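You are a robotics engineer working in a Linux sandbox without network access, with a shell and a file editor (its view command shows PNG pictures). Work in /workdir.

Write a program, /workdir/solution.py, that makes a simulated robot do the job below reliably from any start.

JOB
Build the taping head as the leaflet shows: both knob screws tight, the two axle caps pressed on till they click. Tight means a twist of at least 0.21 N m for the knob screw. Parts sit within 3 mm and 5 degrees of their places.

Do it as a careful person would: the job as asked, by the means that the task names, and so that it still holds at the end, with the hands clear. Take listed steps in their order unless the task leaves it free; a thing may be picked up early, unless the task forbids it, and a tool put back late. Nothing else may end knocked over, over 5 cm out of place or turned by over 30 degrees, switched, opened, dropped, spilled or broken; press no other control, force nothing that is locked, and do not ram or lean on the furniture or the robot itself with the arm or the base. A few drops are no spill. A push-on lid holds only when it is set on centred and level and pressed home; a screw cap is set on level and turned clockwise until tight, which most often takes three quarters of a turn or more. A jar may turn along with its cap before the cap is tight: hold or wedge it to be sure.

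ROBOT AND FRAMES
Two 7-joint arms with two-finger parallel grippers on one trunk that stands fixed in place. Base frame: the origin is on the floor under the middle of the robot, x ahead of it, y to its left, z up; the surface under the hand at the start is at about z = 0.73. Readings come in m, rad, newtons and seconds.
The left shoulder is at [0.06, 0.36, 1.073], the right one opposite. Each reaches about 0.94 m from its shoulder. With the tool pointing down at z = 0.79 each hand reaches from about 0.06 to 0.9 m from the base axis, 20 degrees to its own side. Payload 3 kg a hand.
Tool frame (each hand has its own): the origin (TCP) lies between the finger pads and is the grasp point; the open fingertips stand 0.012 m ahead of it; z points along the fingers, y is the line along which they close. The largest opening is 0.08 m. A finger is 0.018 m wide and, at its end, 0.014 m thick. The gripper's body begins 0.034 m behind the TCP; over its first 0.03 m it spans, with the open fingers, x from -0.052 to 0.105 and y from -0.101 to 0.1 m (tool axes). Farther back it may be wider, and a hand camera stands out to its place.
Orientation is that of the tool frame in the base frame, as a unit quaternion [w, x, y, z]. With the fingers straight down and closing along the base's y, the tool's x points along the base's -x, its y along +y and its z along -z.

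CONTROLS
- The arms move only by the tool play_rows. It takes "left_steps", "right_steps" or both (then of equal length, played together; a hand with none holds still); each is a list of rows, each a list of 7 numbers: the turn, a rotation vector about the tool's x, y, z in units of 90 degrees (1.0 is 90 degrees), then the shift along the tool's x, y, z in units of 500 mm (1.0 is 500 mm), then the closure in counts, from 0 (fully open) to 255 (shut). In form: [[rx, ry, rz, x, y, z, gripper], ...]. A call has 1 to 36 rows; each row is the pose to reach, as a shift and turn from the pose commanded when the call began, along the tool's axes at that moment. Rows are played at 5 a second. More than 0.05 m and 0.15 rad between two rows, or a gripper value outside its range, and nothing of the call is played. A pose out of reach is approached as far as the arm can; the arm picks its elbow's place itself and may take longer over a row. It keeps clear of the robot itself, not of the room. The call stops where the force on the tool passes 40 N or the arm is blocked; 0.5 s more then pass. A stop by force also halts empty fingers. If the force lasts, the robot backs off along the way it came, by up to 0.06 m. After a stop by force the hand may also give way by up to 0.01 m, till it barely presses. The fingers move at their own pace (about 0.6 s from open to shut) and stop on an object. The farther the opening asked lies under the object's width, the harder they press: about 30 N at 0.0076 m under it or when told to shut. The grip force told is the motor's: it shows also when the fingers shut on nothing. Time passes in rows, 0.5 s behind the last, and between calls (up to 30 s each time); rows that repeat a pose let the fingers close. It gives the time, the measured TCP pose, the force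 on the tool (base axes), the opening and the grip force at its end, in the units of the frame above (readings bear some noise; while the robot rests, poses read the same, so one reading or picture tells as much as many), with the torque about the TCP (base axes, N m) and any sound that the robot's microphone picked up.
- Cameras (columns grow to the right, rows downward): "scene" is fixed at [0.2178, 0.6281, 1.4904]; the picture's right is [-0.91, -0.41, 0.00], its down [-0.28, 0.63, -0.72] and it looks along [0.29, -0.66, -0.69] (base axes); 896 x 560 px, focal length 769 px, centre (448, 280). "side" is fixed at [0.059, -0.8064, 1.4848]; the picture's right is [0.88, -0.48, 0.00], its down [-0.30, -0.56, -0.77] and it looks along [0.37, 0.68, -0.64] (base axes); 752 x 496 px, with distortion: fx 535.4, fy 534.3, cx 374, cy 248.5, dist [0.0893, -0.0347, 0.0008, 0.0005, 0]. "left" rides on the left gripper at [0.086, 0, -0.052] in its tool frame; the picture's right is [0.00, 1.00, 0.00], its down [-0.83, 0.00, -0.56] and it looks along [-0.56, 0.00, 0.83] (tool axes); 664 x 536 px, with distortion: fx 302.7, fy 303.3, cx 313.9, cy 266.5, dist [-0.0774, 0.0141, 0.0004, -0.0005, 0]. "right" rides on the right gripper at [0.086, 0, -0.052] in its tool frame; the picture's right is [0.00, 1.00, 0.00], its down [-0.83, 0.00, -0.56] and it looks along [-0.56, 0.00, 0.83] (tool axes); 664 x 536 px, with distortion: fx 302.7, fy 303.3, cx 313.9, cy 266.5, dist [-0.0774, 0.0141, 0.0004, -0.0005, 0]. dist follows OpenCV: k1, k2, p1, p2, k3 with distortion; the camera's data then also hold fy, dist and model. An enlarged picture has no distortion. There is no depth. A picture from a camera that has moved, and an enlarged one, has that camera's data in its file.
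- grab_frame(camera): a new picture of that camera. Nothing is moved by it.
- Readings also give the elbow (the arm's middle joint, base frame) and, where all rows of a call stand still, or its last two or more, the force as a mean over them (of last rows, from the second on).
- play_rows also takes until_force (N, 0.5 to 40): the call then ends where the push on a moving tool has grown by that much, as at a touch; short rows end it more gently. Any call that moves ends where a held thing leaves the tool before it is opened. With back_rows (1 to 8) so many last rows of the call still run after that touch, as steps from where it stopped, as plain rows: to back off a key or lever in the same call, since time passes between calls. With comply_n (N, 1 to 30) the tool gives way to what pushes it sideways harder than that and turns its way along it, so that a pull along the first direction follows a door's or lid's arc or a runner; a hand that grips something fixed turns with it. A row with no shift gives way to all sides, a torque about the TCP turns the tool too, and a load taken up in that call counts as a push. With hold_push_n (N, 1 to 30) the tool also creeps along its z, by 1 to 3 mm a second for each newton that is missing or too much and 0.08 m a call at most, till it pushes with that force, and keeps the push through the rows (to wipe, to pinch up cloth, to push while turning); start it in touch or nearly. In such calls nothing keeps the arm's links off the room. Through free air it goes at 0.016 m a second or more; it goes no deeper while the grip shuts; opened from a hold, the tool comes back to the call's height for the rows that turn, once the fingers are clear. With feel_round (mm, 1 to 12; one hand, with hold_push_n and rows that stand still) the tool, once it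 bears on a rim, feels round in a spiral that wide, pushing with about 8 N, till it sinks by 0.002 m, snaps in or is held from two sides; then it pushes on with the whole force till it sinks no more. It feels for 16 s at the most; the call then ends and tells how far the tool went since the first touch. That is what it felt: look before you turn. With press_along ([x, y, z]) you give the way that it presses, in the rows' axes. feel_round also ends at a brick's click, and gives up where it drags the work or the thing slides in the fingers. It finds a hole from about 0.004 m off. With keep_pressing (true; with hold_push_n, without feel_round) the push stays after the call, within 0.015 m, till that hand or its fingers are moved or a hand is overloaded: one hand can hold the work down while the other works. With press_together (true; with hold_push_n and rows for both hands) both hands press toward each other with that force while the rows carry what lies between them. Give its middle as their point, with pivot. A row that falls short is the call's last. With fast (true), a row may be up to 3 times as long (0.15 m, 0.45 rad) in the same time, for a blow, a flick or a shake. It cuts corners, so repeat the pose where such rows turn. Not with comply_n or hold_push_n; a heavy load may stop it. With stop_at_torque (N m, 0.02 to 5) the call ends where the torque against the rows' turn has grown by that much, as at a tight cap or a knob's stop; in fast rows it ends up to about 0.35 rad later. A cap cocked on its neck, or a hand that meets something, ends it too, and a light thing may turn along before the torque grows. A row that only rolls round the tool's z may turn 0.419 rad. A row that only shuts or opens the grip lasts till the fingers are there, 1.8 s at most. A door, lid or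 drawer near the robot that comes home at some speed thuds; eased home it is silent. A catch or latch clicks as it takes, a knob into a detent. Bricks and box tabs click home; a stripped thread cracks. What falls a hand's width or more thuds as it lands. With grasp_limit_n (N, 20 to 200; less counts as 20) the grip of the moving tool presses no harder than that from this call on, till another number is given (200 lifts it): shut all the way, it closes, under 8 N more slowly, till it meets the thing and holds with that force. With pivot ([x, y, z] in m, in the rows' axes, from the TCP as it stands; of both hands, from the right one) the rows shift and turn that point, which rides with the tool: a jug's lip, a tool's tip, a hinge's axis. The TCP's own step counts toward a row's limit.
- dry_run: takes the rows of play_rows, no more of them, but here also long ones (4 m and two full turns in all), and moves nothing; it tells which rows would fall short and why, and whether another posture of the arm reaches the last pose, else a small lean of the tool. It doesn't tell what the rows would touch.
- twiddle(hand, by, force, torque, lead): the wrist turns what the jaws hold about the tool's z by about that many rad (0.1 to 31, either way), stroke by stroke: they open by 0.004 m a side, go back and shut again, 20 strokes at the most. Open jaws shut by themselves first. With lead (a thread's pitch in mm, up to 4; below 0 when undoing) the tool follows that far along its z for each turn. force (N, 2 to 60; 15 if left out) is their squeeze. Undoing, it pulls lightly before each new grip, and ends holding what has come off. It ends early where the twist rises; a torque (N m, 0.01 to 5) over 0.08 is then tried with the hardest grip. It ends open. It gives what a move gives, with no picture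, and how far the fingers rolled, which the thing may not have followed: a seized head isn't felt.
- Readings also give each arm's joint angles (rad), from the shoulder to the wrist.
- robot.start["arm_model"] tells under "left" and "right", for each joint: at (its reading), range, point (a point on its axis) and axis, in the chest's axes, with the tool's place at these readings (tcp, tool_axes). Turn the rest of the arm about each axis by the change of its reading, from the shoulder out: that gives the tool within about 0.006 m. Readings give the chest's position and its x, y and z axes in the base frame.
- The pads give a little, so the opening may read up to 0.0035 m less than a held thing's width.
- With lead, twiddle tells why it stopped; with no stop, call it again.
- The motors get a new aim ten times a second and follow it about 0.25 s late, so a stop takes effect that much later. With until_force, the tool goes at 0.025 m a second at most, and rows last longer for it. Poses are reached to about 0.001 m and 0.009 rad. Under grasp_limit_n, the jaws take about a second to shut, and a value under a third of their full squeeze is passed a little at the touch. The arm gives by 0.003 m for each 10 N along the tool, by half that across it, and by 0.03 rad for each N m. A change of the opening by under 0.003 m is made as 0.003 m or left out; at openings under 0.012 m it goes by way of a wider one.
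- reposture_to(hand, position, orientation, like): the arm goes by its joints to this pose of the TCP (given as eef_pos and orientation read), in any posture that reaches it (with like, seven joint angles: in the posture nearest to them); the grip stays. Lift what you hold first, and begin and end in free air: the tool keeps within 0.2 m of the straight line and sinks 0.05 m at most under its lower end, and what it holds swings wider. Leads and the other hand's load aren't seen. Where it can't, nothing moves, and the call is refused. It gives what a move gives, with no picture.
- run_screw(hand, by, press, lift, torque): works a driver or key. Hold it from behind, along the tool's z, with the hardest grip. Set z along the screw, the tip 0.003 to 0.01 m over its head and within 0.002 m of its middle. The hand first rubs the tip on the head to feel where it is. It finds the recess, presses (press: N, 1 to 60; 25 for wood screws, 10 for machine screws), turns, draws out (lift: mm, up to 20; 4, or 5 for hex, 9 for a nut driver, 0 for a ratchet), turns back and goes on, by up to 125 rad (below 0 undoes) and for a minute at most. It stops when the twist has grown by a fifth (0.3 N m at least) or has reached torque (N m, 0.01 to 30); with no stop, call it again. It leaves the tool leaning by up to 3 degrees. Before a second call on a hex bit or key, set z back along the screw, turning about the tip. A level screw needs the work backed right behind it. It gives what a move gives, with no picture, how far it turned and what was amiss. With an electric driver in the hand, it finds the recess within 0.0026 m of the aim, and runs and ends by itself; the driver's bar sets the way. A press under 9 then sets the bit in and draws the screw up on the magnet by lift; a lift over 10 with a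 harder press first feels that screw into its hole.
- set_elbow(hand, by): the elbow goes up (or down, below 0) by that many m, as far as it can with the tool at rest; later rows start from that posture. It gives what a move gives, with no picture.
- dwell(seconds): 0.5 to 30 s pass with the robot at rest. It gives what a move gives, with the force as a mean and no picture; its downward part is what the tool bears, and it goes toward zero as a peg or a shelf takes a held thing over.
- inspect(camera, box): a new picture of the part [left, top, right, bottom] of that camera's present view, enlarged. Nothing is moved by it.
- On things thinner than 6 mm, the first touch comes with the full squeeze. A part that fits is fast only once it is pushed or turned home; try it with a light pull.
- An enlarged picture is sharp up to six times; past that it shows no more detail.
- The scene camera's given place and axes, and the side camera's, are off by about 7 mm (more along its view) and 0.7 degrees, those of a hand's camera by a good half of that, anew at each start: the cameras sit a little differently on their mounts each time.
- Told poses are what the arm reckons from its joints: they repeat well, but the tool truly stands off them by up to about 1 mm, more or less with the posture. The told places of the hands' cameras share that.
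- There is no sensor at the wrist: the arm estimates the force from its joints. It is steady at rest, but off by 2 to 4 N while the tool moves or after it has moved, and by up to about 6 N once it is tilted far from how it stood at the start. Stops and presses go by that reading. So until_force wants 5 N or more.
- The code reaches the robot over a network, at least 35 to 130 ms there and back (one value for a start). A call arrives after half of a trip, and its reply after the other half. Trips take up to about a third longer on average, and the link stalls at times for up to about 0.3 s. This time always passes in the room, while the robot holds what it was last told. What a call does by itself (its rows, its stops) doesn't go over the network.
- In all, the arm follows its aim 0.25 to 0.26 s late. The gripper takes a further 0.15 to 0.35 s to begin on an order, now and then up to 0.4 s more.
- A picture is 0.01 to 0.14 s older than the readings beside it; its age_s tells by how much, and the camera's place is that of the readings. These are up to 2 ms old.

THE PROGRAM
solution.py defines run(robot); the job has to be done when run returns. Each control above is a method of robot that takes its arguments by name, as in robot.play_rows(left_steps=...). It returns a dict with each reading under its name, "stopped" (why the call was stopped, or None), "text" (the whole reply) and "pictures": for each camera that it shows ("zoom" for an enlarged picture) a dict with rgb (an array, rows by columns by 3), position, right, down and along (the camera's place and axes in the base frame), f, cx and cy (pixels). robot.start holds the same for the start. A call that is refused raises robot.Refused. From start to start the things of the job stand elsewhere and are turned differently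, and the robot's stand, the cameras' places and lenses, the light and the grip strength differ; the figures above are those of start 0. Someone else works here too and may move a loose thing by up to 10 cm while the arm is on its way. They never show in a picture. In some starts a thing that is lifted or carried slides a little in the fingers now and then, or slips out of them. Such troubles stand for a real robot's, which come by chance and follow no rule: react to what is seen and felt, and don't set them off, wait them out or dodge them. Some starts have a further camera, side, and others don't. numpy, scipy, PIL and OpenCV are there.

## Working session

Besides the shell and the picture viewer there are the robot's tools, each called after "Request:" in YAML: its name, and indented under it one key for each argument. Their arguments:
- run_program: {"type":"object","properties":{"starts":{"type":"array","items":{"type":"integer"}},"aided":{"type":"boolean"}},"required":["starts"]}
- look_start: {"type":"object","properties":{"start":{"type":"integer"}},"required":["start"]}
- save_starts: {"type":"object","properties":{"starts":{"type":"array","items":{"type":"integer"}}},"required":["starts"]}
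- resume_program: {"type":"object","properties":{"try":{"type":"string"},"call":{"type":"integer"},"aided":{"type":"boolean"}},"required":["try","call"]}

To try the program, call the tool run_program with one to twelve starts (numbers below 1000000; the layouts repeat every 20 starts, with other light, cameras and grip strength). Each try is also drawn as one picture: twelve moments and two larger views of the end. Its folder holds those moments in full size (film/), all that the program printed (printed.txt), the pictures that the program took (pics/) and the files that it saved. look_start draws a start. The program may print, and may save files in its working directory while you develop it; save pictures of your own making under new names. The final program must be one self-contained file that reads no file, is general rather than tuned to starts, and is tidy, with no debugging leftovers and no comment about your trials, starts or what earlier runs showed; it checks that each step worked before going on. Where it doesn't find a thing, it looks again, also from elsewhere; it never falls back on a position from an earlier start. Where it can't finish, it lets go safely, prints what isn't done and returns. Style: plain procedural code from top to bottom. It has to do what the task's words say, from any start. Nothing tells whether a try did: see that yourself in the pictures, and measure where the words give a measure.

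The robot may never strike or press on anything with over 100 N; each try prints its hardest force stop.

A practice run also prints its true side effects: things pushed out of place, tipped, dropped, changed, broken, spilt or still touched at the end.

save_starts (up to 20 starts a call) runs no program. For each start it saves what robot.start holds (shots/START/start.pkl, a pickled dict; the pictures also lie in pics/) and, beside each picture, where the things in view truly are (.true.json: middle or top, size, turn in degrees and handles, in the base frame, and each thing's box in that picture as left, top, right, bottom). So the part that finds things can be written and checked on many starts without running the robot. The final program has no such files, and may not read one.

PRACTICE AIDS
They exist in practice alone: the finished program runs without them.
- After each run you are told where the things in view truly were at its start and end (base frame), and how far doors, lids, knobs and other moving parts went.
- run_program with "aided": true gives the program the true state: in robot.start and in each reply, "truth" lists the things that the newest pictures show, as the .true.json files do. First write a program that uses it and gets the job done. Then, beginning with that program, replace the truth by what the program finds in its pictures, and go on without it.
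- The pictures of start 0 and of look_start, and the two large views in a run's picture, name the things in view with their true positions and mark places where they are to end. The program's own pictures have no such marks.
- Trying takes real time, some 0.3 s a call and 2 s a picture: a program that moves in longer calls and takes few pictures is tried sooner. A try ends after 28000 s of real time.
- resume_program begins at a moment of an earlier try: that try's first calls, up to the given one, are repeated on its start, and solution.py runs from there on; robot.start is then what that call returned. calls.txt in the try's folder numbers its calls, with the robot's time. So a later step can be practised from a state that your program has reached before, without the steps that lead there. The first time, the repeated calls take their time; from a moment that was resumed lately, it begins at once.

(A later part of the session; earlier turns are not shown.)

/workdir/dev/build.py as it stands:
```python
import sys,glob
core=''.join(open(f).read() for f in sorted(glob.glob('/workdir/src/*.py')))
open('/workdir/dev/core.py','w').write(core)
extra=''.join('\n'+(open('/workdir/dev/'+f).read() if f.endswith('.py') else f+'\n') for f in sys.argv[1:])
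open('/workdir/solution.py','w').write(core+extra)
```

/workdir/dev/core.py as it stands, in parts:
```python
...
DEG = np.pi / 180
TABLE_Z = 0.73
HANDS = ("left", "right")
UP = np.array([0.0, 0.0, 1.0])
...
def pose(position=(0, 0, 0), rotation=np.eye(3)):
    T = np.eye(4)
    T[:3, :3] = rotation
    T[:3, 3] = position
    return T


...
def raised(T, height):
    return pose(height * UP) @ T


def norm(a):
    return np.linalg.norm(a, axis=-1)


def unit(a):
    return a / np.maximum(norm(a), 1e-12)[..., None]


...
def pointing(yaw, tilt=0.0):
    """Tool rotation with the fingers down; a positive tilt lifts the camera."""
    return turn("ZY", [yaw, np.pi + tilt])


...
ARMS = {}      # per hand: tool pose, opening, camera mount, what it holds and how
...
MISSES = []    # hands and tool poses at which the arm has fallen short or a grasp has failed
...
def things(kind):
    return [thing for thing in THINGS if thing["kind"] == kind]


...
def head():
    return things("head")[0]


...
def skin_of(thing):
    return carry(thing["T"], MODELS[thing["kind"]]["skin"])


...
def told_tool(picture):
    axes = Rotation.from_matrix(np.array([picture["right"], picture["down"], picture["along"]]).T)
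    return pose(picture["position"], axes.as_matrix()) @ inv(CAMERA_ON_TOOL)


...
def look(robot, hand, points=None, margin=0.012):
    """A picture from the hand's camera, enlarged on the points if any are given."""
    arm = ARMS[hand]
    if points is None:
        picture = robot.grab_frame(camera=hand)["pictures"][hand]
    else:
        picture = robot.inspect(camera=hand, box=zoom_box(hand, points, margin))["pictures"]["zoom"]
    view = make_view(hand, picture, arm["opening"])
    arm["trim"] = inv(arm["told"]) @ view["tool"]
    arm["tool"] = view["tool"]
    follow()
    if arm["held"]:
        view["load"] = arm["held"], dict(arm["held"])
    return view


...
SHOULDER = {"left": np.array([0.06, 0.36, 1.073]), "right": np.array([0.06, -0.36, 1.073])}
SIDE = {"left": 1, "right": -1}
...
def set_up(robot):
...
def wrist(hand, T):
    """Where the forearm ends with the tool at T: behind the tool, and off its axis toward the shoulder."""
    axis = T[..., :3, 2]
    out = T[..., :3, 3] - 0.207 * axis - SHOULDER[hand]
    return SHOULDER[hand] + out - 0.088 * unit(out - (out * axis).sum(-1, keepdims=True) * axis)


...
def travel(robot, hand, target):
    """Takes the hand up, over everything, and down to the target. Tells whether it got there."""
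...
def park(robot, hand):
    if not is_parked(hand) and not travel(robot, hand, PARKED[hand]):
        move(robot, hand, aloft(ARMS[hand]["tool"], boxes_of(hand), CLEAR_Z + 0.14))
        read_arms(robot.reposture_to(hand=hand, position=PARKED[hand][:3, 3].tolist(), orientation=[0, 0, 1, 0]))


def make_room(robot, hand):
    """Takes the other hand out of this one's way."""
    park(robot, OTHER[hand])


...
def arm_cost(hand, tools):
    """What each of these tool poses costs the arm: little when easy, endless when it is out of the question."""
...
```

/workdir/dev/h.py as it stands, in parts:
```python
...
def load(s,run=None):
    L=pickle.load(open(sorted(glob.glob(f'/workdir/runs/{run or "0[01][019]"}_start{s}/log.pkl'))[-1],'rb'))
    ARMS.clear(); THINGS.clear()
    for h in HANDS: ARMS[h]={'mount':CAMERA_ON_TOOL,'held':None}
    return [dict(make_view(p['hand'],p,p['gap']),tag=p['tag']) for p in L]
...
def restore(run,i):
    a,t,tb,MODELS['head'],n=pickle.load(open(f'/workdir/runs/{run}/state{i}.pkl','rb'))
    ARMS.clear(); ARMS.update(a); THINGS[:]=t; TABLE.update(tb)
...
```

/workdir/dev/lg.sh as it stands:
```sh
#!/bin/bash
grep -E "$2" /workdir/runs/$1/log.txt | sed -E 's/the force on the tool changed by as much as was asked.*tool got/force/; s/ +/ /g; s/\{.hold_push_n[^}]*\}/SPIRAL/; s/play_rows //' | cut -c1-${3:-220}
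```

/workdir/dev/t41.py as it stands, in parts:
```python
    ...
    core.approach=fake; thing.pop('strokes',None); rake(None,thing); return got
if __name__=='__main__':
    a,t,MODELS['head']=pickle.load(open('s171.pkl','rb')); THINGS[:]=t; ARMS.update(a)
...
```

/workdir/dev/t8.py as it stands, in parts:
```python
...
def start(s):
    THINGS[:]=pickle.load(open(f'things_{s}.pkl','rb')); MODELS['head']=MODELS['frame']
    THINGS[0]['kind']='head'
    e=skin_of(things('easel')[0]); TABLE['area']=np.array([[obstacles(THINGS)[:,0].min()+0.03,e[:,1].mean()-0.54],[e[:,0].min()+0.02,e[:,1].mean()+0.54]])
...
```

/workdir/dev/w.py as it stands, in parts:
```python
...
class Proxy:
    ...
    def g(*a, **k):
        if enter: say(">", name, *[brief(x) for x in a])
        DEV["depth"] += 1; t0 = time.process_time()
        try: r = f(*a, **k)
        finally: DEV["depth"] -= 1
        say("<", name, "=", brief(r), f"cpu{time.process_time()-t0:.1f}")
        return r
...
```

```bash
cd /workdir; for s in 160 161 162 163 164 165 167 171; do echo "## $s"; grep -E "FOOT|FORCED|> rake|< rake|approach|hold_push_n': 8|Trouble|40 N" runs/037_start$s/log.txt | sed -E 's/ +/ /g; s/press_along[^}]*\}//' | cut -c1-200; done
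```

```text
## 160
[0 0s] FOOT [7, 12, 3, 1]
[119 178s] FORCED DROP at foot press
[133 206s] FORCED gap to board 1.1 tilt 90
[133 206s] > rake press@[ 0.685 -0.164 0.754]
[137 214s] < approach = (right, [[[-0.9848 0. 0.1736 0.6914]
[139 223s] play_rows {'hold_push_n': 8, ' | | F [1.6, 5.0, 6.2] M [-0.03, 0.11, 0.01] gap 0.0 z 0.7892
[152 248s] < rake = True cpu4.3
[152 248s] > rake press@[ 0.668 -0.163 0.754]
[156 254s] < approach = (right, [[[-0.8925 -0.4226 0.1574 0.6741]
[158 263s] play_rows {'hold_push_n': 8, ' | | F [1.5, 5.2, 7.2] M [0.09, 0.12, 0.05] gap 0.0 z 0.7901
[171 288s] < rake = True cpu4.3
[195 323s] > rake press@[ 0.649 -0.16 0.754]
[199 332s] < approach = (right, [[[-0.8925 -0.4226 0.1574 0.6548]
[201 341s] play_rows {'hold_push_n': 8, ' | | F [0.7, 5.6, 5.0] M [-0.05, 0.04, -0.12] gap 0.0 z 0.7898
[214 366s] < rake = True cpu4.3
[313 504s] FORCED DROP at foot guide
[327 530s] FORCED gap to board 49.1 tilt 93
[501 765s] FORCED DROP at foot chute
[515 793s] FORCED gap to board -1.1 tilt 90
[515 793s] > rake chute@[0.667 0.002 0.74 ]
[519 801s] < approach = (left, [[[-0.9848 0. 0.1736 0.6741]
[521 810s] play_rows {'hold_push_n': 8, ' | | F [2.4, -1.7, 5.8] M [0.22, 0.2, 0.07] gap 0.0 z 0.7651
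[534 833s] < rake = True cpu3.7
[843 1398s] FORCED DROP at foot screw
[858 1430s] FORCED gap to board 35.7 tilt 180
[915 1513s] play_rows {} | the right forearm leant on something, up to 40 N / hardest press of base, trunk or arm so far: 39 N / stopped in row 2 (right hand): the arm was blocked (forearm on somethin
[930 1523s] play_rows {} | the right forearm leant on something, up to 40 N / hardest press of base, trunk or arm so far: 39 N / stopped in row 6 (right hand): the arm was blocked (forearm on somethin
## 161
[0 0s] FOOT [3, 5, 12, 13]
[161 224s] FORCED DROP at foot guide
[175 249s] FORCED gap to board 6.2 tilt 90
[303 444s] FORCED DROP at foot cap
[318 476s] FORCED gap to board 19.0 tilt 180
[318 476s] > rake guide@[0.641 0.104 0.743]
[324 491s] < approach = (left, [[[-0.8925 0.4226 0.1574 0.6473]
[326 500s] play_rows {'hold_push_n': 8, ' | | F [-0.3, -2.5, 5.4] M [0.09, -0.01, -0.08] gap 0.0 z 0.7651
[339 525s] < rake = True cpu3.5
[542 811s] play_rows {} | right hand out of reach, approached as far as the arm can: row 10 (row 10: joint 6, 7 at its end (1 is at the shoulder); short by 0.003 m and 0.052 rad) | F [-1.6, -1.2, 0.1]
[547 812s] play_rows {} | right hand out of reach, approached as far as the arm can: row 1 (row 1: joint 6, 7 at its end (1 is at the shoulder); short by 0.011 m and 0.017 rad) | F [-0.6, 0.1, 0.4] M 
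[737 1223s] FORCED DROP at foot screw
[751 1252s] FORCED gap to board -4.2 tilt 66
[775 1285s] > rake screw@[0.659 0.003 0.74 ]
[782 1299s] < approach = (left, [[[ 0.7849 0.4226 0.4532 0.6611]
[797 1334s] < rake = True cpu5.2
[797 1334s] > rake screw@[0.656 0.001 0.74 ]
[801 1341s] < approach = (left, [[[ 0.7849 0.4226 0.4532 0.6575]
[816 1376s] < rake = True cpu5.2
[929 1669s] FORCED DROP at foot cap
[943 1694s] FORCED gap to board 15.6 tilt 0
## 162
[0 0s] FOOT [1, 6, 13, 9]
[141 201s] FORCED DROP at foot press
[156 237s] FORCED gap to board 2.2 tilt 90
[361 502s] FORCED DROP at foot wiper
[376 532s] FORCED gap to board -2.0 tilt 0
[477 658s] FORCED DROP at foot sleeve
[491 684s] FORCED gap to board 3.0 tilt 90
[491 684s] > rake sleeve@[ 0.595 -0.099 0.741]
[498 702s] < approach = (left, [[[ 0.866 -0. 0.5 0.5966]
[500 710s] play_rows {'hold_push_n': 8, ' | | F [0.7, 0.0, 5.4] M [0.01, 0.2, -0.05] gap 0.0 z 0.7573
[514 740s] < rake = True cpu3.9
[814 1481s] FORCED DROP at foot cap
[828 1505s] FORCED gap to board -10.5 tilt 0
[856 1534s] > rake cap@[ 0.616 -0.112 0.738]
[856 1534s] < approach = None cpu0.1
[856 1534s] < rake = False cpu0.1
## 163
[0 0s] FOOT [13, 0, 5, 6]
[111 169s] FORCED DROP at foot lower bush
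[125 193s] FORCED gap to board -10.8 tilt 132
[125 193s] > rake lower bush@[0.869 0.019 0.737]
[129 202s] < approach = (left, [[[ 0.766 -0. 0.6428 0.8678]
[131 208s] play_rows {'hold_push_n': 8, ' | the left forearm leant on something, up to 26 N / stopped in row 4 (left hand): the arm was blocked; the commanded pose is now the measured one | F [0.6, -0
[142 227s] < rake = True cpu2.1
[142 227s] > rake lower bush@[0.865 0.02 0.738]
[146 236s] < approach = (left, [[[ 0.766 -0. 0.6428 0.8643]
[148 242s] play_rows {'hold_push_n': 8, ' | the left forearm leant on something, up to 39 N / hardest press of base, trunk or arm so far: 31 N / stopped in row 6 (left hand): the arm was blocked (fore
[159 262s] < rake = True cpu2.2
[159 262s] > rake lower bush@[0.847 0.022 0.739]
[163 270s] < approach = (left, [[[ 0.866 -0. 0.5 0.8484]
[165 279s] play_rows {'hold_push_n': 8, ' | hardest press of base, trunk or arm so far: 31 N | F [4.0, -0.6, 6.9] M [0.21, 0.07, 0.01] gap 0.0 z 0.7626
[179 309s] < rake = True cpu3.7
[358 533s] FORCED DROP at foot guide
[373 563s] FORCED gap to board 13.4 tilt 90
[444 659s] FORCED DROP at foot wiper
[458 682s] FORCED gap to board 1.0 tilt 0
[777 1351s] FORCED DROP at foot cap
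[791 1377s] FORCED gap to board 9.4 tilt 90
[819 1406s] > rake cap@[ 0.847 -0.139 0.739]
[823 1415s] < approach = (right, [[[-0.8517 -0.4226 0.31 0.8505]
[825 1424s] play_rows {'hold_push_n': 8, ' | hardest press of base, trunk or arm so far: 31 N | F [0.1, -1.2, 2.7] M [-0.02, -0.07, -0.07] gap 0.0 z 0.7566
[838 1450s] < rake = True cpu5.2
[838 1450s] > rake cap@[ 0.833 -0.138 0.738]
[842 1468s] < approach = (right, [[[ 0.9397 -0. 0.342 0.8371]
[844 1477s] play_rows {'hold_push_n': 8, ' | hardest press of base, trunk or arm so far: 31 N | F [1.6, 0.0, 1.7] M [0.03, 0.12, -0.08] gap 0.0 z 0.7483
[858 1508s] < rake = True cpu5.1
## 164
[0 0s] FOOT [1, 8, 13, 7]
[114 165s] NO FOOT DROP press
[282 369s] FORCED DROP at foot chute
[296 398s] FORCED gap to board 22.6 tilt 90
[391 528s] FORCED DROP at foot sleeve
[405 552s] FORCED gap to board 198.1 tilt 90
[671 1162s] FORCED DROP at foot cap
[685 1187s] FORCED gap to board 40.5 tilt 90
[713 1217s] > rake cap@[ 0.687 -0.182 0.739]
[721 1233s] < approach = (right, [[[ 0.1983 0.9659 0.1664 0.6865]
[723 1242s] play_rows {'hold_push_n': 8, ' | | F [0.3, 2.3, 2.4] M [-0.38, -0.14, 0.04] gap 0.0 z 0.7453
[736 1268s] < rake = True cpu4.2
## 165
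[0 0s] FOOT [3, 5, 8, 7]
[231 313s] FORCED DROP at foot guide
[246 344s] FORCED gap to board 5.9 tilt 90
[405 553s] FORCED DROP at foot guide
[424 594s] FORCED gap to board 6.2 tilt 90
[424 594s] > rake guide@[ 0.744 -0.074 0.742]
[428 604s] < approach = (right, [[[ 0.8365 -0.2588 0.483 0.7459]
[430 613s] play_rows {'hold_push_n': 8, ' | | F [0.4, -1.3, 0.6] M [0.04, -0.2, 0.34] gap 0.0 z 0.747
[444 644s] < rake = True cpu5.1
[444 644s] > rake guide@[ 0.745 -0.067 0.742]
[448 653s] < approach = (right, [[[ 0.8365 -0.2588 0.483 0.7464]
[450 662s] play_rows {'hold_push_n': 8, ' | | F [7.1, -1.9, 6.4] M [0.06, -0.28, 0.24] gap 0.0 z 0.745
[464 693s] < rake = True cpu5.0
[464 693s] > rake guide@[ 0.749 -0.06 0.742]
[468 702s] < approach = (right, [[[ 0.8365 -0.2588 0.483 0.7507]
[470 711s] play_rows {'hold_push_n': 8, ' | | F [5.1, -0.7, 5.4] M [0.04, -0.35, 0.07] gap 0.0 z 0.7448
[484 742s] < rake = True cpu5.7
[484 742s] > rake guide@[ 0.754 -0.053 0.742]
[488 750s] < approach = (right, [[[-0.9254 -0.1736 0.3368 0.7581]
[490 759s] play_rows {'hold_push_n': 8, ' | stopped in row 16 (right hand): the force on the tool passed its limit at 40 N (the readings are from after the stop); the commanded pose is now the measure
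[503 784s] < rake = True cpu4.9
[503 784s] > rake guide@[ 0.745 -0.046 0.742]
[507 792s] < approach = (right, [[[-0.9698 -0.1736 0.171 0.7514]
[509 800s] play_rows {'hold_push_n': 8, ' | | F [-1.2, -4.0, 6.1] M [0.08, -0.38, -0.03] gap 0.0002 z 0.7648
[522 826s] < rake = True cpu5.1
[659 1009s] FORCED DROP at foot chute
[673 1035s] FORCED gap to board -2.0 tilt 90
[673 1035s] > rake chute@[0.738 0.001 0.74 ]
[677 1042s] < approach = (left, [[[-0.9077 0.2588 0.3304 0.7424]
[679 1051s] play_rows {'hold_push_n': 8, ' | | F [2.6, -2.6, 8.9] M [0.17, 0.16, 0.27] gap 0.0 z 0.7653
[692 1075s] < rake = True cpu4.0
[778 1207s] < approach = (right, [[[-0.999 0.0443 -0.001 0.607 ]
[816 1270s] < approach = (right, [[[-0.999 0.0453 -0.0006 0.5146]
## 167
[0 0s] FOOT [0, 1, 2, 13]
[110 168s] FORCED DROP at foot lower bush
[125 200s] FORCED gap to board 5.1 tilt 0
[125 200s] > rake lower bush@[ 0.657 -0.105 0.739]
[125 200s] < approach = None cpu0.0
[125 200s] < rake = False cpu0.0
## 171
[0 0s] FOOT [13, 7, 14, 5]
[215 287s] FORCED DROP at foot guide
[231 321s] FORCED gap to board 6.5 tilt 90
[279 389s] > rake guide@[ 0.686 -0.2 0.743]
[283 398s] < approach = (right, [[[-0.9848 0. 0.1736 0.6929]
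[285 407s] play_rows {'hold_push_n': 8, ' | | F [-0.7, -0.7, 8.3] M [0.03, 0.14, -0.17] gap 0.0 z 0.764
[298 431s] < rake = True cpu3.9
[298 431s] > rake guide@[ 0.667 -0.199 0.742]
[302 438s] < approach = (right, [[[-0.8517 -0.4226 0.31 0.6714]
[304 447s] play_rows {'hold_push_n': 8, ' | | F [1.2, -1.6, 5.4] M [0.1, 0.31, -0.03] gap 0.0 z 0.7613
[317 474s] < rake = True cpu4.9
[317 474s] > rake guide@[ 0.658 -0.199 0.742]
[321 481s] < approach = (right, [[[-0.8925 -0.4226 0.1574 0.664 ]
[323 490s] play_rows {'hold_push_n': 8, ' | | F [-1.0, -0.9, 8.5] M [-0.07, 0.01, -0.15] gap 0.0 z 0.7643
[336 516s] < rake = True cpu5.1
[453 693s] FORCED DROP at foot chute
[467 720s] FORCED gap to board -2.9 tilt 91
[467 720s] > rake chute@[0.681 0.055 0.74 ]
[471 727s] < approach = (left, [[[-0.8925 0.4226 0.1574 0.687 ]
[473 736s] play_rows {'hold_push_n': 8, ' | | F [4.0, 1.9, 7.1] M [0.0, 0.33, -0.05] gap 0.0 z 0.7643
[486 760s] < rake = True cpu3.7
[486 760s] > rake chute@[0.647 0.055 0.74 ]
[486 760s] < approach = None cpu0.0
[486 760s] < rake = False cpu0.1
```

```bash
cd /workdir; f(){ awk -v a=$2 -v b=$3 -F'[[ ]' '/^\[/{n=$2} n>=a && n<=b' runs/037_start$1/log.txt | grep -v "fit gone\|^ *\[ \|^ *\[\[\|^$" | sed -E 's/ +/ /g' | cut -c1-${4:-230}; }; echo 160; f 160 858 960 420 | head -50; echo 165; f 165 690 852 | head -90
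```

```text
160
[858 1430s] fit measure_thing screw share 0.90 n182 d[-0. -0. -0.] r[-0. -0. -0.6]
[858 1430s] < confirmed = (screw@[ 0.649 -0.252 0.747]) cpu0.1
[858 1430s] < look_for = None cpu3.1
[858 1430s] FORCED gap to board 35.7 tilt 180
[860 1430s] < next_move = (screw@[ 0.649 -0.252 0.747], right, [ 0.6465 -0.2526 0.7467]y15t25.0, ([0.6381 0.3699 0.7573]y0t80.0, [0.6404 0.3613 0.7573]y30t80.0, [0.6467 0.3549 0.7573]y60t80.0, [0.6553 0.3526 0.7573]y90t80.0, [0.6639 0.3549 0.7573]y-240t80.0), None) cpu4.9
[860 1430s] > take right screw@[ 0.649 -0.252 0.747] [-0.0025 -0. 0.0182]y-180t25.0
[865 1440s] fit measure_thing screw share 0.91 n164 d[ 0.1 0.2 -0.1] r[-0. -0. -2.1]
[867 1442s] fit measure_thing screw share 0.93 n168 d[ 0.1 0.1 -0.2] r[0. 0. 2.2]
[869 1447s] play_rows {'until_force': 10} | | F [-1.3, 0.3, -1.1] M [-0.02, -0.3, -0.02] gap 0.0391 z 0.7472
[870 1448s] < grasp = True cpu0.0
[871 1451s] < take = True cpu0.2
[871 1451s] > put right None ([0.6381 0.3699 0.7573]y0t80.0, [0.6404 0.3613 0.7573]y30t80.0, [0.6467 0.3549 0.7573]y60t80.0, [0.6553 0.3526 0.7573]y90t80.0, [0.6639 0.3549 0.7573]y-240t80.0)
[875 1456s] fit grip screw share 0.98 n144 d[-0.1 -0.2 -0.1] r[-0. -0. 0.] TRUE d[-0.7 0.5 -0.4] tilt 100 vs 100.2
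[877 1458s] fit grip screw share 0.97 n146 d[-1.4 0.1 0.6] r[-0. 0.2 0. ] TRUE d[ 0.7 0.1 -1.2] tilt 100 vs 99.7
[878 1460s] < line_up = [ 0.4126 -0.6501 0.7573]y-180t80.0 cpu0.3
[878 1460s] residual [ 0.2 -0.7 1.8]
[879 1461s] play_rows {'until_force': 10} | | F [2.6, 1.2, -3.1] M [-0.1, 0.11, 0.11] gap 0.0268 z 0.7583
[879 1461s] lowered True [0.1 0.3 0.1]
[879 1461s] < put = [ 0.4126 -0.6501 0.7573]y-180t80.0 cpu0.3
[879 1461s] > leave right [ 0.4126 -0.6501 0.7573]y-180t80.0
[881 1466s] > look_for (screw@[ 0.395 -0.65 0.754])
[890 1481s] find screw ['[ 0.407 -0.651 0.744] 0.78/1.42 t90', '[ 0.407 -0.651 0.744] 0.80/1.23 t89', '[ 0.407 -0.651 0.744] 0.74/1.14 t89', '[ 0.403 -0.651 0.74 ] 0.47/1.07 t66', '[ 0.569 -0.355 0.753] 0.38/0.98 t37']
[890 1481s] truly [([0.407, -0.65, 0.744], 90), ([0.386, 0.084, 0.821], 0)]
[893 1488s] fit measure_thing screw share 0.99 n134 d[ 0. -0.2 -0.3] r[1. 0.2 0.4]
[893 1488s] < confirmed = (screw@[ 0.407 -0.651 0.744]) cpu0.1
[893 1488s] < look_for = None cpu2.7
[893 1488s] < leave = None cpu2.7
[895 1488s] < next_move = (screw@[ 0.407 -0.651 0.744], right, [ 0.3951 -0.6508 0.749 ]y0t25.0, ([ 0.5659 -0.4223 0.7482]y-270t0.0, [ 0.5654 -0.3583 0.7482]y-270t0.0), block@[ 0.566 -0.39 0.745]) cpu0.1
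[895 1488s] > take right screw@[ 0.407 -0.651 0.744] [-0.0054 -0.0001 0.0296]y-179t64.8
[900 1492s] fit measure_thing screw share 1.00 n121 d[ 0.5 -0.2 -0.1] r[0.8 0.4 0.1]
[902 1494s] fit measure_thing screw share 0.98 n87 d[0.3 0.2 0.3] r[ 0.3 -0.1 -0.3]
[904 1498s] play_rows {'until_force': 10} | | F [0.2, 1.2, 0.0] M [-0.05, -0.02, -0.08] gap 0.0399 z 0.7506
[905 1500s] < grasp = True cpu0.0
[906 1503s] < take = True cpu0.2
[906 1503s] > put right block@[ 0.566 -0.39 0.745] ([-0.032 0. 0.018]y0t0.0, [0.032 0. 0.018]y0t0.0)
[910 1509s] fit grip screw share 1.00 n74 d[ 0.5 -0. 0.6] r[-0. -0.1 0. ] TRUE d[ 0. 0.3 -0.7] tilt 1 vs 0.4
[911 1509s] fit measure_thing block share 0.99 n73 d[-1. -0.4 -0.1] r[ 0. 0. -0.2]
[912 1511s] play_rows {} | the right forearm leant on something, up to 13 N / stopped in row 6 (right hand): the arm was blocked; the commanded pose is now the measured one | F [0.1, 1.5, -2.1] M [-0.12, -0.31, -0.03] gap 0.0268 z 0.8158
[913 1511s] fit grip screw share 1.00 n74 d[ 0. -0.2 0.1] r[-0. -0. -0.] TRUE d[-0.1 0.5 -1.2] tilt 0 vs 0.1
[914 1511s] fit measure_thing block share 1.00 n75 d[ 0.1 -0. -0.2] r[ 0. 0. -0.]
[915 1513s] play_rows {} | the right forearm leant on something, up to 40 N / hardest press of base, trunk or arm so far: 39 N / stopped in row 2 (right hand): the arm was blocked (forearm on something outside); the commanded pose is now the measured one | F [1.5, 2.5, -4.2] M [-0.38, -0.18, -0.12] gap 0.0268 z 0.8139
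[915 1513s] < line_up = None cpu0.2
[919 1515s] fit grip screw share 1.00 n74 d[ 0. 0.1 -0. ] r[0. 0. 0.] TRUE d[-0.5 0.5 -1.2] tilt 1 vs 0.2
[920 1515s] fit measure_thing block share 0.99 n73 d[-0.2 -0.1 0.1] r[-0. 0. 0.]
[921 1517s] play_rows {} | the right forearm leant on something, up to 36 N / hardest press of base, trunk or arm so far: 39 N / stopped in row 6 (right hand): the arm was blocked (forearm on something outside); the commanded pose is now the measured one | F [0.3, 2.9, -2.9] M [-0.24, -0.15, -0.06] gap 0.0268 z 0.8164
[922 1517s] fit grip screw share 1.00 n74 d[-0.2 0.1 -0.3] r[0. 0. 0.] TRUE d[ 0.5 -0.3 -0.8] tilt 1 vs 0.6
[923 1517s] fit measure_thing block share 1.00 n77 d[ 0.1 0.2 -0.1] r[0. 0. 0.]
[924 1518s] play_rows {} | the right forearm leant on something, up to 41 N / hardest press of base, trunk or arm so far: 39 N / stopped in row 2 (right hand): the arm was blocked (forearm on something outside); the commanded pose is now the measured one | F [-0.4, 1.5, -1.9] M [-0.15, -0.28, -0.02] gap 0.0268 z 0.815
[924 1518s] < line_up = None cpu0.2
[928 1521s] fit grip screw share 1.00 n74 d[ 0.2 -0.3 0.2] r[-0. -0. -0.] TRUE d[-0.1 0.2 -1. ] tilt 1 vs 0.2
165
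[692 1075s] fit measure_thing chute share 0.96 n151 d[-0. -0.4 -0.5] r[0.3 0.2 0. ]
[692 1075s] < confirmed = (chute@[0.704 0.01 0.74 ]) cpu0.1
[692 1075s] < look_for = None cpu3.9
[692 1075s] < rake = True cpu4.0
[696 1083s] < next_move = (chute@[0.704 0.01 0.74 ], right, [0.6966 0.0238 0.7464]y-45t20.0, ([0.5892 0.4315 0.739 ]y0t90.0, [0.5936 0.415 0.739 ]y30t90.0, [0.6057 0.4029 0.739 ]y60t90.0, [0.6222 0.3985 0.739 ]y-270t90.0, [0.6387 
[696 1083s] < next_move = (chute@[0.704 0.01 0.74 ], right, [0.6966 0.0238 0.7464]y-45t20.0, ([0.5892 0.4315 0.739 ]y0t90.0, [0.5936 0.415 0.739 ]y30t90.0, [0.6057 0.4029 0.739 ]y60t90.0, [0.6222 0.3985 0.739 ]y-270t90.0, [0.6387 
[696 1083s] > take right chute@[0.704 0.01 0.74 ] [-0.0005 0.0079 0.0491]y-270t71.1
[701 1090s] fit measure_thing chute share 0.95 n118 d[-0.7 0.6 -0.2] r[-0.3 -0. -0.2]
[703 1093s] fit measure_thing chute share 0.94 n151 d[ 0.2 -0.1 0.1] r[-0.3 -0.3 -0. ]
[705 1096s] play_rows {'until_force': 10} | | F [-1.5, -0.1, 0.1] M [0.11, -0.18, 0.18] gap 0.078 z 0.7461
[706 1098s] < grasp = True cpu0.0
[707 1102s] < take = True cpu0.2
[707 1102s] > put right None ([0.5892 0.4315 0.739 ]y0t90.0, [0.5936 0.415 0.739 ]y30t90.0, [0.6057 0.4029 0.739 ]y60t90.0, [0.6222 0.3985 0.739 ]y-270t90.0, [0.6387 0.4029 0.739 ]y-240t90.0)
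[711 1107s] fit grip chute share 0.28 n115 d[ 0.2 0.2 -0. ] r[ 0.1 -0. 0.1] TRUE d[-4.1 2. -1.8] tilt 89 vs 89.8
[713 1110s] fit grip chute share 0.34 n115 d[-0. -0.2 0. ] r[-0.1 -0. -0.1] TRUE d[-3.4 2.6 -2. ] tilt 89 vs 90.2
[714 1111s] < line_up = [ 0.6352 -0.6285 0.739 ]y-180t90.0 cpu0.3
[714 1111s] residual [-0.4 -0. 10.1]
[715 1113s] play_rows {'until_force': 10} | | F [-0.9, -0.9, -1.8] M [0.09, -0.21, 0.34] gap 0.0596 z 0.7467
[715 1113s] lowered True [ 0.5 0.5 -0.6]
[715 1113s] < put = [ 0.6352 -0.6285 0.739 ]y-180t90.0 cpu0.3
[715 1113s] > leave right [ 0.6352 -0.6285 0.739 ]y-180t90.0
[718 1117s] fit measure_thing chute share 1.00 n118 d[ 4.2 3.6 -0.5] r[-0.1 0.4 7.5]
[718 1117s] < leave = None cpu0.1
[720 1117s] < next_move = (chute@[ 0.606 -0.625 0.74 ], right, [ 0.586 -0.6276 0.7467]y8t25.0, ([0.5622 0.4315 0.73 ]y30t0.0, [0.5622 0.4315 0.73 ]y60t0.0, [0.5622 0.4315 0.73 ]y90t0.0, [0.5622 0.4315 0.73 ]y-240t0.0, [0.5622 0.43
[720 1117s] > take right chute@[ 0.606 -0.625 0.74 ] [0. 0.0081 0.0536]y90t64.6
[725 1122s] fit measure_thing chute share 0.97 n151 d[ 0.5 -0.1 0. ] r[ 0.1 -0.4 0. ]
[727 1125s] fit measure_thing chute share 1.00 n151 d[0.5 0. 0.2] r[-0. -0. 0.]
[729 1128s] play_rows {'until_force': 10} | | F [-1.7, 0.0, 0.1] M [-0.1, -0.24, 0.14] gap 0.0696 z 0.7472
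[730 1130s] < grasp = True cpu0.0
[731 1134s] < take = True cpu0.2
[731 1134s] > put right None ([0.5622 0.4315 0.73 ]y30t0.0, [0.5622 0.4315 0.73 ]y60t0.0, [0.5622 0.4315 0.73 ]y90t0.0, [0.5622 0.4315 0.73 ]y-240t0.0, [0.5622 0.4315 0.73 ]y-210t0.0)
[734 1137s] play_rows {} | heard: thud, thud, thud / stopped in row 11 (right hand): the held thing left the tool; the commanded pose is now the measured one | F [-0.3, -0.6, -1.1] M [0.19, -0.05, -0.08] gap 0.0048 z 0.9158
[735 1138s] play_rows {} | heard: thud | F [0.5, -0.4, -1.3] M [0.21, 0.08, -0.18] gap 0.0 z 0.9454
[735 1138s] travel FAILED right [ 0.4305 -0.6285 0.922 ]y-0t64.6 at [ 0.483 -0.6282 0.9453]y2t34.1
[735 1138s] < line_up = None cpu0.0
[735 1138s] < put = None cpu0.1
[735 1138s] > leave right None
[737 1141s] > look_for (chute@[ 0.488 -0.628 0.924])
[746 1154s] find chute []
[746 1154s] truly [([0.256, -0.17, 0.01], 90)]
[746 1154s] < confirmed = () cpu0.0
[774 1189s] find chute []
[774 1189s] truly [([0.256, -0.17, 0.01], 90)]
[774 1189s] < confirmed = () cpu0.0
[774 1189s] > tip_frame 
[778 1207s] < approach = (right, [[[-0.999 0.0443 -0.001 0.607 ]
 [-0.0514 -0.0008 -0.9987 0.8283]
 [-0.1036 -0.0008 -0.9946 0.8336]
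 [-0.1555 -0.0008 -0.9878 0.8386]
 [-0.207 -0.0008 -0.9784 0.8434]
 [-0.2579 -0.0008 -0.9662 0.8478]
 [-0.3081 -0.0008 -0.9514 0.8519]
 [-0.3575 -0.0008 -0.9339 0.8557]
 [-0.4058 -0.0008 -0.9139 0.8592]
 [-0.4531 -0.0008 -0.8914 0.8623]
 [-0.4531 -0.0008 -0.8914 0.8623]
 [-0.4531 -0.0008 -0.8914 0.8623]
 [-0.4531 -0.0008 -0.8914 0.8623]
 [-0.4531 -0.0008 -0.8914 0.8623]
 [-0.4531 -0.0008 -0.8914 0.8623]
 [-0.4531 -0.0008 -0.8914 0.8623]
 [-0.4531 -0.0008 -0.8914 0.8623]
 [-0.4058 -0.0008 -0.9139 0.8592]
 [-0.3575 -0.0008 -0.9339 0.8557]
 [-0.3081 -0.0008 -0.9514 0.8519]
 [-0.2579 -0.0008 -0.9662 0.8478]
 [-0.207 -0.0008 -0.9784 0.8434]
 [-0.1555 -0.0008 -0.9878 0.8386]
 [-0.1036 -0.0008 -0.9946 0.8336]
 [-0.0514 -0.0008 -0.9987 0.8283]
[779 1212s] play_rows {'until_force': 10} | | F [-0.1, -1.4, 0.2] M [-0.01, -0.08, 0.1] gap 0.0204 z 0.8233
[784 1222s] fit measure_thing head share 0.85 n1299 d[-1.2 0.3 0.7] r[-0. -0. -0.1]
[784 1222s] < tip_frame = True cpu0.4
[812 1256s] find chute []
[812 1256s] truly [([0.256, -0.17, 0.01], 90)]
[812 1256s] < confirmed = () cpu0.0
[812 1256s] > tip_frame 
[816 1270s] < approach = (right, [[[-0.999 0.0453 -0.0006 0.5146]
[817 1274s] play_rows {'until_force': 10} | | F [-0.3, -1.1, 0.6] M [0.13, -0.17, 0.36] gap 0.0198 z 0.8243
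[822 1285s] fit measure_thing head share 0.81 n1242 d[ 0.1 -1.2 -0.3] r[ 0. -0.1 0.7]
[822 1285s] < tip_frame = True cpu0.4
[850 1318s] find chute []
[850 1318s] truly [([0.256, -0.17, 0.01], 90)]
[850 1318s] < confirmed = () cpu0.0
[852 1332s] end
```

```bash
cd /workdir; grep -c "leant" runs/0[123]*/log.txt | grep -v ":0" | tr '\n' ' '; echo; grep -h "leant" runs/0[123]*/log.txt | sed -E 's/.*\| (the [a-z]+ [a-z ]+ leant on [a-z ]+), up to ([0-9]+) N.*/\1 \2/' | sort | uniq -c | sort -rn | head -20; f(){ awk -v a=$2 -v b=$3 -F'[[ ]' '/^\[/{n=$2} n>=a && n<=b' runs/037_start$1/log.txt | grep -v "fit gone\|^ *\[ \|^ *\[\[\|^$\|fit grip\|fit measure" | sed -E 's/ +/ /g' | cut -c1-${4:-230}; }; f 160 928 1000 200 | head -40; ls runs/037_start160/film; grep -n "^91[0-6] " runs/037_start160/calls.txt
```

```text
runs/016_start44/log.txt:2 runs/017_start41/log.txt:1 runs/025_start115/log.txt:7 runs/034_start144/log.txt:10 runs/037_start160/log.txt:12 runs/037_start161/log.txt:2 runs/037_start163/log.txt:4 
      5 the right forearm leant on something 41
      3 the right forearm leant on something 40
      3 the right forearm leant on something 38
      3 the right forearm leant on something 37
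      3 the right forearm leant on something 36
      2 the right forearm leant on something 42
      2 the right forearm leant on something 20
      1 the right forearm leant on something 57
      1 the right forearm leant on something 54
      1 the right forearm leant on something 43
      1 the right forearm leant on something 39
      1 the right forearm leant on something 31
      1 the right forearm leant on something 26
      1 the right forearm leant on something 24
      1 the right forearm leant on something 22
      1 the right forearm leant on something 13
      1 the left wrist leant on something 6
      1 the left wrist leant on something 22
      1 the left forearm leant on something 39
      1 the left forearm leant on something 32
[930 1523s] play_rows {} | the right forearm leant on something, up to 40 N / hardest press of base, trunk or arm so far: 39 N / stopped in row 6 (right hand): the arm was blocked (forearm on somethin
[933 1524s] play_rows {} | the right forearm leant on something, up to 57 N / hardest press of base, trunk or arm so far: 55 N / stopped in row 3 (right hand): the arm was blocked (forearm on somethin
[933 1524s] < line_up = None cpu0.2
[933 1524s] < put = None cpu0.6
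[933 1524s] > set_aside right
[933 1524s] > put right block@[ 0.565 -0.391 0.745] ([-0.032 0. 0.018]y0t0.0, [0.032 0. 0.018]y0t0.0)
[939 1529s] play_rows {} | the right forearm leant on something, up to 20 N / hardest press of base, trunk or arm so far: 55 N / stopped in row 6 (right hand): the arm was blocked (forearm on somethin
[942 1530s] play_rows {} | the right forearm leant on something, up to 41 N / hardest press of base, trunk or arm so far: 55 N / stopped in row 2 (right hand): the arm was blocked (forearm on somethin
[942 1530s] < line_up = None cpu0.2
[948 1535s] play_rows {} | the right forearm leant on something, up to 20 N / hardest press of base, trunk or arm so far: 55 N / stopped in row 6 (right hand): the arm was blocked (forearm on somethin
[951 1536s] play_rows {} | the right forearm leant on something, up to 41 N / hardest press of base, trunk or arm so far: 55 N / stopped in row 3 (right hand): the arm was blocked (forearm on somethin
[951 1536s] < line_up = None cpu0.2
[957 1540s] play_rows {} | the right forearm leant on something, up to 22 N / hardest press of base, trunk or arm so far: 55 N / stopped in row 6 (right hand): the arm was blocked (forearm on somethin
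[960 1542s] play_rows {} | the right forearm leant on something, up to 39 N / hardest press of base, trunk or arm so far: 55 N / stopped in row 2 (right hand): the arm was blocked (forearm on somethin
[960 1542s] < line_up = None cpu0.2
[960 1542s] < put = None cpu0.6
[960 1542s] > put right None ([0.5194 0.3099 0.7332]y0t65.5, [0.5215 0.3019 0.7332]y30t65.5, [0.5274 0.2961 0.7332]y60t65.5, [0.5353 0.2939 0.7332]y90t65.5, [0.5433 0.2961 0.7332]y-240t65.5)
[967 1551s] < line_up = [ 0.3513 -0.6501 0.7332]y-180t65.5 cpu0.2
[967 1551s] residual [-0.3 -0.1 10.6]
[968 1553s] play_rows {'until_force': 10} | hardest press of base, trunk or arm so far: 55 N | F [2.0, 1.2, -1.9] M [-0.1, 0.01, -0.17] gap 0.0268 z 0.7515
[968 1553s] lowered True [ 0. -0.1 0.3]
[968 1553s] < put = [ 0.3513 -0.6501 0.7332]y-180t65.5 cpu0.3
[968 1553s] > leave right [ 0.3513 -0.6501 0.7332]y-180t65.5
[971 1558s] < leave = None cpu0.1
[971 1558s] < set_aside = None cpu0.9
[973 1558s] < next_move = (screw@[ 0.336 -0.649 0.74 ], right, [ 0.3244 -0.6487 0.7497]y-2t25.0, ([ 0.5652 -0.4226 0.7478]y-270t0.0, [ 0.5649 -0.3586 0.7478]y-270t0.0), block@[ 0.565 -0.391 0.745]) cp
[973 1558s] > take right screw@[ 0.336 -0.649 0.74 ] [-0.0038 0. 0.0316]y-181t39.7
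[982 1568s] play_rows {'until_force': 10} | hardest press of base, trunk or arm so far: 55 N | F [1.2, 2.6, -2.2] M [-0.21, -0.01, -0.28] gap 0.0399 z 0.7496
[983 1570s] < grasp = True cpu0.0
[984 1573s] < take = True cpu0.2
[984 1573s] > put right block@[ 0.565 -0.391 0.745] ([-0.032 0. 0.018]y0t0.0, [0.032 0. 0.018]y0t0.0)
[993 1582s] < line_up = [ 0.5648 -0.3586 0.7479]y-130t0.0 cpu0.2
[993 1582s] residual [ 0.5 0. 16. ]
[994 1584s] play_rows {'until_force': 10} | hardest press of base, trunk or arm so far: 55 N | F [2.1, 1.3, -4.4] M [-0.34, 0.03, -0.18] gap 0.027 z 0.7788
[994 1584s] lowered True [ 0.1 0.3 -0.1]
[994 1584s] < put = [ 0.5648 -0.3586 0.7479]y-130t0.0 cpu0.2
[994 1584s] > leave right [ 0.5648 -0.3586 0.7479]y-130t0.0
[996 1588s] > look_for (screw@[ 0.565 -0.359 0.765])
00_0s.png
01_53s.png
02_113s.png
03_165s.png
04_270s.png
05_413s.png
06_635s.png
07_829s.png
08_1025s.png
09_1201s.png
10_1484s.png
11_1842s.png
910:910 1509.3 s inspect
911:911 1509.4 s inspect
912:912 1511.2 s play_rows
913:913 1511.5 s inspect
914:914 1511.6 s inspect
915:915 1512.7 s play_rows
916:916 1512.8 s dry_run
```

```bash
cd /workdir; for r in 016_start44 017_start41 025_start115 034_start144 037_start161 037_start163; do echo "## $r"; grep -B3 -m2 "leant" runs/$r/log.txt | grep -v "^ *\[ \|^ *\[\[\|^$" | sed -E 's/ +/ /g; s/press_along[^}]*\}//' | cut -c1-260; done; sed -n 1,60p dev/truth.py | head -30
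```

```text
## 016_start44
[168 240s] play_rows {'until_force': 10} | | F [-1.7, 0.5, 1.7] M [-0.16, -0.19, 0.03] gap 0.0601 z 0.7807
[169 242s] < grasp = True cpu0.0
[170 245s] < take = True cpu0.2
[172 254s] play_rows {'until_force': 10} | the left wrist leant on something, up to 22 N | F [-3.6, 1.9, -0.5] M [-0.17, -0.31, 0.14] gap 0.0468 z 0.8155
[173 256s] play_rows {'until_force': 10} | the left wrist leant on something, up to 6 N | F [-2.3, 1.8, 0.1] M [-0.21, -0.39, 0.15] gap 0.0468 z 0.811
## 017_start41
[494 708s] fit measure_thing block share 1.00 n100 d[0.1 0.1 1. ] r[-0. 0. -0.1]
[495 710s] < line_up = [ 0.5162 -0.3098 0.7487]y-20t0.1 cpu0.2
[495 710s] residual [ 0.3 0.2 14.9]
[496 712s] play_rows {'until_force': 10} | the left forearm leant on something, up to 14 N | F [1.5, 0.7, -0.2] M [-0.1, 0.54, -0.41] gap 0.0264 z 0.7801
## 025_start115
[990 1516s] < take = False cpu0.0
[992 1516s] < next_move = (screw@[ 0.696 -0.363 0.74 ], right, [ 0.7051 -0.3539 0.7485]y45t45.0, ([ 0.4649 -0.3216 0.748 ]y-270t0.0, [ 0.4648 -0.2576 0.7479]y-270t0.0), block@[ 0.465 -0.29 0.745]) cpu0.0
[992 1516s] > take right screw@[ 0.696 -0.363 0.74 ] [-0.0021 -0. 0.0326]y1t20.1
[995 1519s] play_rows {} | the right forearm leant on something, up to 54 N / hardest press of base, trunk or arm so far: 52 N / stopped in row 5 (right hand): the arm was blocked (forearm on something outside); the commanded pose is now the measured one | F [
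--
[995 1519s] < take = False cpu0.0
[997 1519s] < next_move = (screw@[ 0.696 -0.363 0.74 ], right, [ 0.7051 -0.3539 0.7485]y45t45.0, ([ 0.4649 -0.3216 0.748 ]y-270t0.0, [ 0.4648 -0.2576 0.7479]y-270t0.0), block@[ 0.465 -0.29 0.745]) cpu0.0
[997 1519s] > take right screw@[ 0.696 -0.363 0.74 ] [-0.0021 -0. 0.0326]y1t20.1
[1000 1521s] play_rows {} | the right forearm leant on something, up to 42 N / hardest press of base, trunk or arm so far: 52 N / stopped in row 2 (right hand): the arm was blocked (forearm on something outside); the commanded pose is now the measured one | F 
## 034_start144
[711 1164s] fit measure_thing block share 1.00 n50 d[ 0.3 1.6 -0.3] r[ 0. -0. 0.1]
[713 1167s] fit grip screw share 1.00 n71 d[ 0. -0.1 -0.2] r[-0. 0. -0.] TRUE d[-1.1 2.5 -0.4] tilt 3 vs 0.1
[714 1167s] fit measure_thing block share 1.00 n74 d[-0.4 -0.1 -0.2] r[ 0. -0. -0.]
[715 1168s] play_rows {} | the right forearm leant on something, up to 41 N / hardest press of base, trunk or arm so far: 40 N / stopped in row 2 (right hand): the arm was blocked (forearm on something outside); the commanded pose is now the measured one | F [
[715 1168s] < line_up = None cpu0.1
[719 1170s] fit grip screw share 1.00 n71 d[ 0.1 -0.1 -0.2] r[-0. 0. -0.] TRUE d[-0.5 2.1 -0.7] tilt 3 vs 0.4
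[720 1170s] fit measure_thing block share 1.00 n58 d[0.2 0.4 0.1] r[ 0. -0. 0.]
[721 1173s] play_rows {} | the right forearm leant on something, up to 31 N / hardest press of base, trunk or arm so far: 40 N / stopped in row 7 (right hand): the arm was blocked (forearm on something outside); the commanded pose is now the measured one | F [
## 037_start161
[632 935s] fit measure_thing block share 1.00 n71 d[ 0.1 -0.2 0.5] r[-0. -0. -0.1]
[633 936s] < line_up = [ 0.5157 -0.3088 0.7485]y-20t0.0 cpu0.4
[633 936s] residual [-0.3 -0.2 15.7]
[634 938s] play_rows {'until_force': 10} | the left forearm leant on something, up to 15 N | F [-1.5, 1.6, 2.2] M [-0.07, 0.15, -0.02] gap 0.0264 z 0.7791
--
[922 1656s] play_rows {'until_force': 10} | | F [0.0, 0.0, -2.0] M [0.06, -0.17, -0.04] gap 0.0296 z 0.746
[923 1657s] < grasp = True cpu0.0
[924 1661s] < take = True cpu0.6
[929 1669s] play_rows {'until_force': 10} | the right forearm leant on something, up to 26 N | F [-0.4, -1.8, 1.1] M [0.18, -0.21, 0.04] gap 0.0171 z 0.7653
## 037_start163
 [-0. -1. -0. 0.0194]
[130 206s] play_rows {'until_force': 6} | the left forearm leant on something, up to 23 N / stopped in row 20 (left hand): the arm was blocked (forearm on something outside); the commanded pose is now the measured one | F [1.2, -1.7, 0.2] M [0.1, 0.05, 0.13] g
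[131 208s] play_rows {'hold_push_n': 8, ' | the left forearm leant on something, up to 26 N / stopped in row 4 (left hand): the arm was blocked; the commanded pose is now the measured one | F [0.6, -0.7, 1.3] M [0.14, 0.04, 0.08] gap 0.0 z 0.7678
import json,glob,numpy as np
def truth(s):
    th={}
    for f in glob.glob(f'/workdir/shots/{s%20}/pics/*.true.json'):
        for t in json.load(open(f))['things']: th[(t['name'],tuple(t['centre']))]=t
    return list(th.values())
```

```bash
cd /workdir/dev; cat > t42.py <<'E'
from h import *
import re
def arm(hand,T):
    z=T[:3,2]; S=SHOULDER[hand]; F=T[:3,3]-0.207*z; toward=S
    for _ in range(4):
        out=F-toward; x6=unit(out-(out@z)*z); W=F-0.088*x6
        d=min(norm(W-S),0.715); u=unit(W-S); a=(0.327**2-0.393**2+d*d)/(2*d)
        E=S+a*u+np.sqrt(max(0.327**2-a*a,0))*unit(UP-u[2]*u); toward=E
    return E,W,np.cross(x6,z)
def report(hand,T):
    E,W,b=arm(hand,T); back=unit(E-W)
    balls=[(W+0.08*b,0.055),(W,0.055),(W+0.14*back+0.07*b,0.035),(W+0.22*back,0.06)]
    r={}
    for name,P in (('head',skin_of(head())),('easel',skin_of(things('easel')[0]))): r[name]=[round(float(norm(P-c).min()-q),3) for c,q in balls]
    r['table']=[round(float(c[2]-q-TABLE_Z),3) for c,q in balls]
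    return f"{hand} tcp{T[:3,3]} z{T[:3,2]} W{W} old{wrist(hand,T)} b{b} {r}"
def tool_at(run,call):
    # pictures are numbered by replies; find the one nearest to the call by order
    calls=[l.split() for l in open(f'/workdir/runs/{run}/calls.txt')]
    k=sum(1 for c in calls if int(c[0])<=call and c[3] in('inspect','grab_frame'))
    fs=sorted([f for f in glob.glob(f'/workdir/runs/{run}/pics/*.json') if 'true' not in f and not os.path.basename(f).startswith('000')],key=lambda f:int(os.path.basename(f).split('_')[0]))
    return fs,k
if __name__=='__main__':
  for run,st,hand,call,dz in [('037_start160',12,'right',914,0),('034_start144',11,'right',714,-0.002),('037_start161',11,'left',632,-0.02),('017_start41',11,'left',494,-0.02)]:
    try: restore(run,st)
    except Exception as e: print(run,e); continue
    fs,k=tool_at(run,call); print(run,len(fs),k,sum(1 for l in open(f'/workdir/runs/{run}/calls.txt') if l.split()[3] in('inspect','grab_frame')))
    grp={}
    for f in fs: grp.setdefault(int(os.path.basename(f).split('_')[0]),[]).append(f)
    cand=[v for n,v in sorted(grp.items()) if len(v)==1]
    print(len(cand),cand[k-1][0][-14:]); T=raised(told_tool(json.load(open(cand[k-1][0]))),dz); print(report(hand,T))
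E
python t42.py; ls ../runs/037_start160/pics | head -12 | tr '\n' ' '
```

```text
037_start160 314 253 314
314 /976_zoom.json
right tcp[ 0.567 -0.354  0.816] z[-0.289 -0.855 -0.43 ] W[ 0.571 -0.191  0.971] old[ 0.55  -0.172  0.947] b[-0.717  0.491 -0.494] {'head': [0.067, 0.128, 0.194, 0.274], 'easel': [0.21, 0.18, 0.356, 0.379], 'table': [0.147, 0.186, 0.274, 0.342]}
034_start144 326 205 326
326 /770_zoom.json
right tcp[ 0.564 -0.353  0.799] z[ 0.575 -0.704 -0.417] W[ 0.435 -0.258  0.956] old[ 0.387 -0.268  0.908] b[-0.809 -0.416 -0.414] {'head': [0.172, 0.138, 0.305, 0.34], 'easel': [0.371, 0.326, 0.499, 0.501], 'table': [0.138, 0.171, 0.289, 0.366]}
037_start161 345 180 345
345 /683_zoom.json
left tcp[ 0.511 -0.306  0.778] z[ 0.858 -0.311 -0.408] W[ 0.377 -0.179  0.906] old[ 0.363 -0.159  0.863] b[ 0.137 -0.627  0.767] {'head': [0.128, 0.05, 0.199, 0.183], 'easel': [0.319, 0.295, 0.422, 0.426], 'table': [0.183, 0.121, 0.282, 0.253]}
017_start41 196 144 196
196 /543_zoom.json
left tcp[ 0.511 -0.307  0.778] z[ 0.858 -0.311 -0.409] W[ 0.377 -0.18   0.906] old[ 0.364 -0.161  0.863] b[ 0.142 -0.622  0.77 ] {'head': [0.129, 0.051, 0.199, 0.182], 'easel': [0.312, 0.29, 0.419, 0.426], 'table': [0.183, 0.121, 0.282, 0.252]}
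000_left.json 000_left.png 000_right.json 000_right.png 000_scene.json 000_scene.png 000_side.json 000_side.png 006_left.json 006_left.png 009_left.json 009_left.png 
```

```bash
cd /workdir/dev; python - <<'E'
import pickle,glob
s=pickle.load(open('/workdir/shots/0/start.pkl','rb'))
m=s['arm_model']; print(type(m),m.keys()); print(m['left']); print([k for k in s if 'chest' in k or 'joint' in k or 'elbow' in k])
E
cat > sweep.py <<'E'

import pickle
def run(robot):
    set_up(robot); rec = []; g = np.random.default_rng(int(robot.start["pictures"]["left"]["rgb"].sum()) % 100000)
    for hand in HANDS:
        make_room(robot, hand)
        for k in range(45):
            for _ in range(500):
                p = [g.uniform(0.3, 0.62), SIDE[hand] * g.uniform(-0.3, 0.6), 0.93]
                T = pose(p, pointing(g.uniform(0, 7), g.choice([-65, -45, -40, -25, 25, 40, 45, 65]) * DEG))
                if arm_cost(hand, T[None])[0] < 9: break
            MISSES.clear()
            if travel(robot, hand, T):
                r = robot.dwell(seconds=0.5)
                rec.append((hand, ARMS[hand]["tool"], r[hand + "_joint angles"], r[hand + "_elbow"]))
            if k % 3 == 2: park(robot, hand)
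    pickle.dump((rec, robot.start["arm_model"], {k: v for k, v in robot.start.items() if "chest" in k}), open("sweep.pkl", "wb"))
E
python build.py sweep.py
```

```text
<class 'dict'> dict_keys(['left', 'right'])
{'at': [0.15289, 0.02967, 0.09809, 2.06961, -0.00384, 1.04423, 0.25185], 'range': [[-2.86234, 2.86234], [-1.72788, 1.72788], [-2.86234, 2.86234], [0.10472, 3.03687], [-2.86234, 2.86234], [-0.57596, 3.12414], [-3.64774, 2.07694]], 'point': [[0.06, 0.36, 0.0], [0.06, 0.36, 0.0], [0.0693, 0.3586, 0.3159], [0.1492, 0.3381, 0.3134], [0.5106, 0.2451, 0.1911], [0.5106, 0.2451, 0.1911], [0.5956, 0.2232, 0.0839]], 'axis': [[0.0, 0.0, -1.0], [0.1522, 0.9883, 0.0], [-0.0294, 0.0045, -0.9996], [0.2482, 0.9687, -0.0029], [-0.8362, 0.2158, 0.5042], [0.2501, 0.9682, 0.0005], [0.0017, -0.0009, 1.0]], 'slides': [False, False, False, False, False, False, False], 'tcp': [0.5955, 0.2233, -0.0161], 'tool_axes': [[-1.0, 0.001, 0.0017], [0.001, 1.0, 0.0009], [-0.0017, 0.0009, -1.0]]}
['left_joint angles', 'left_elbow', 'right_joint angles', 'right_elbow', 'chest position', 'chest axes']
```

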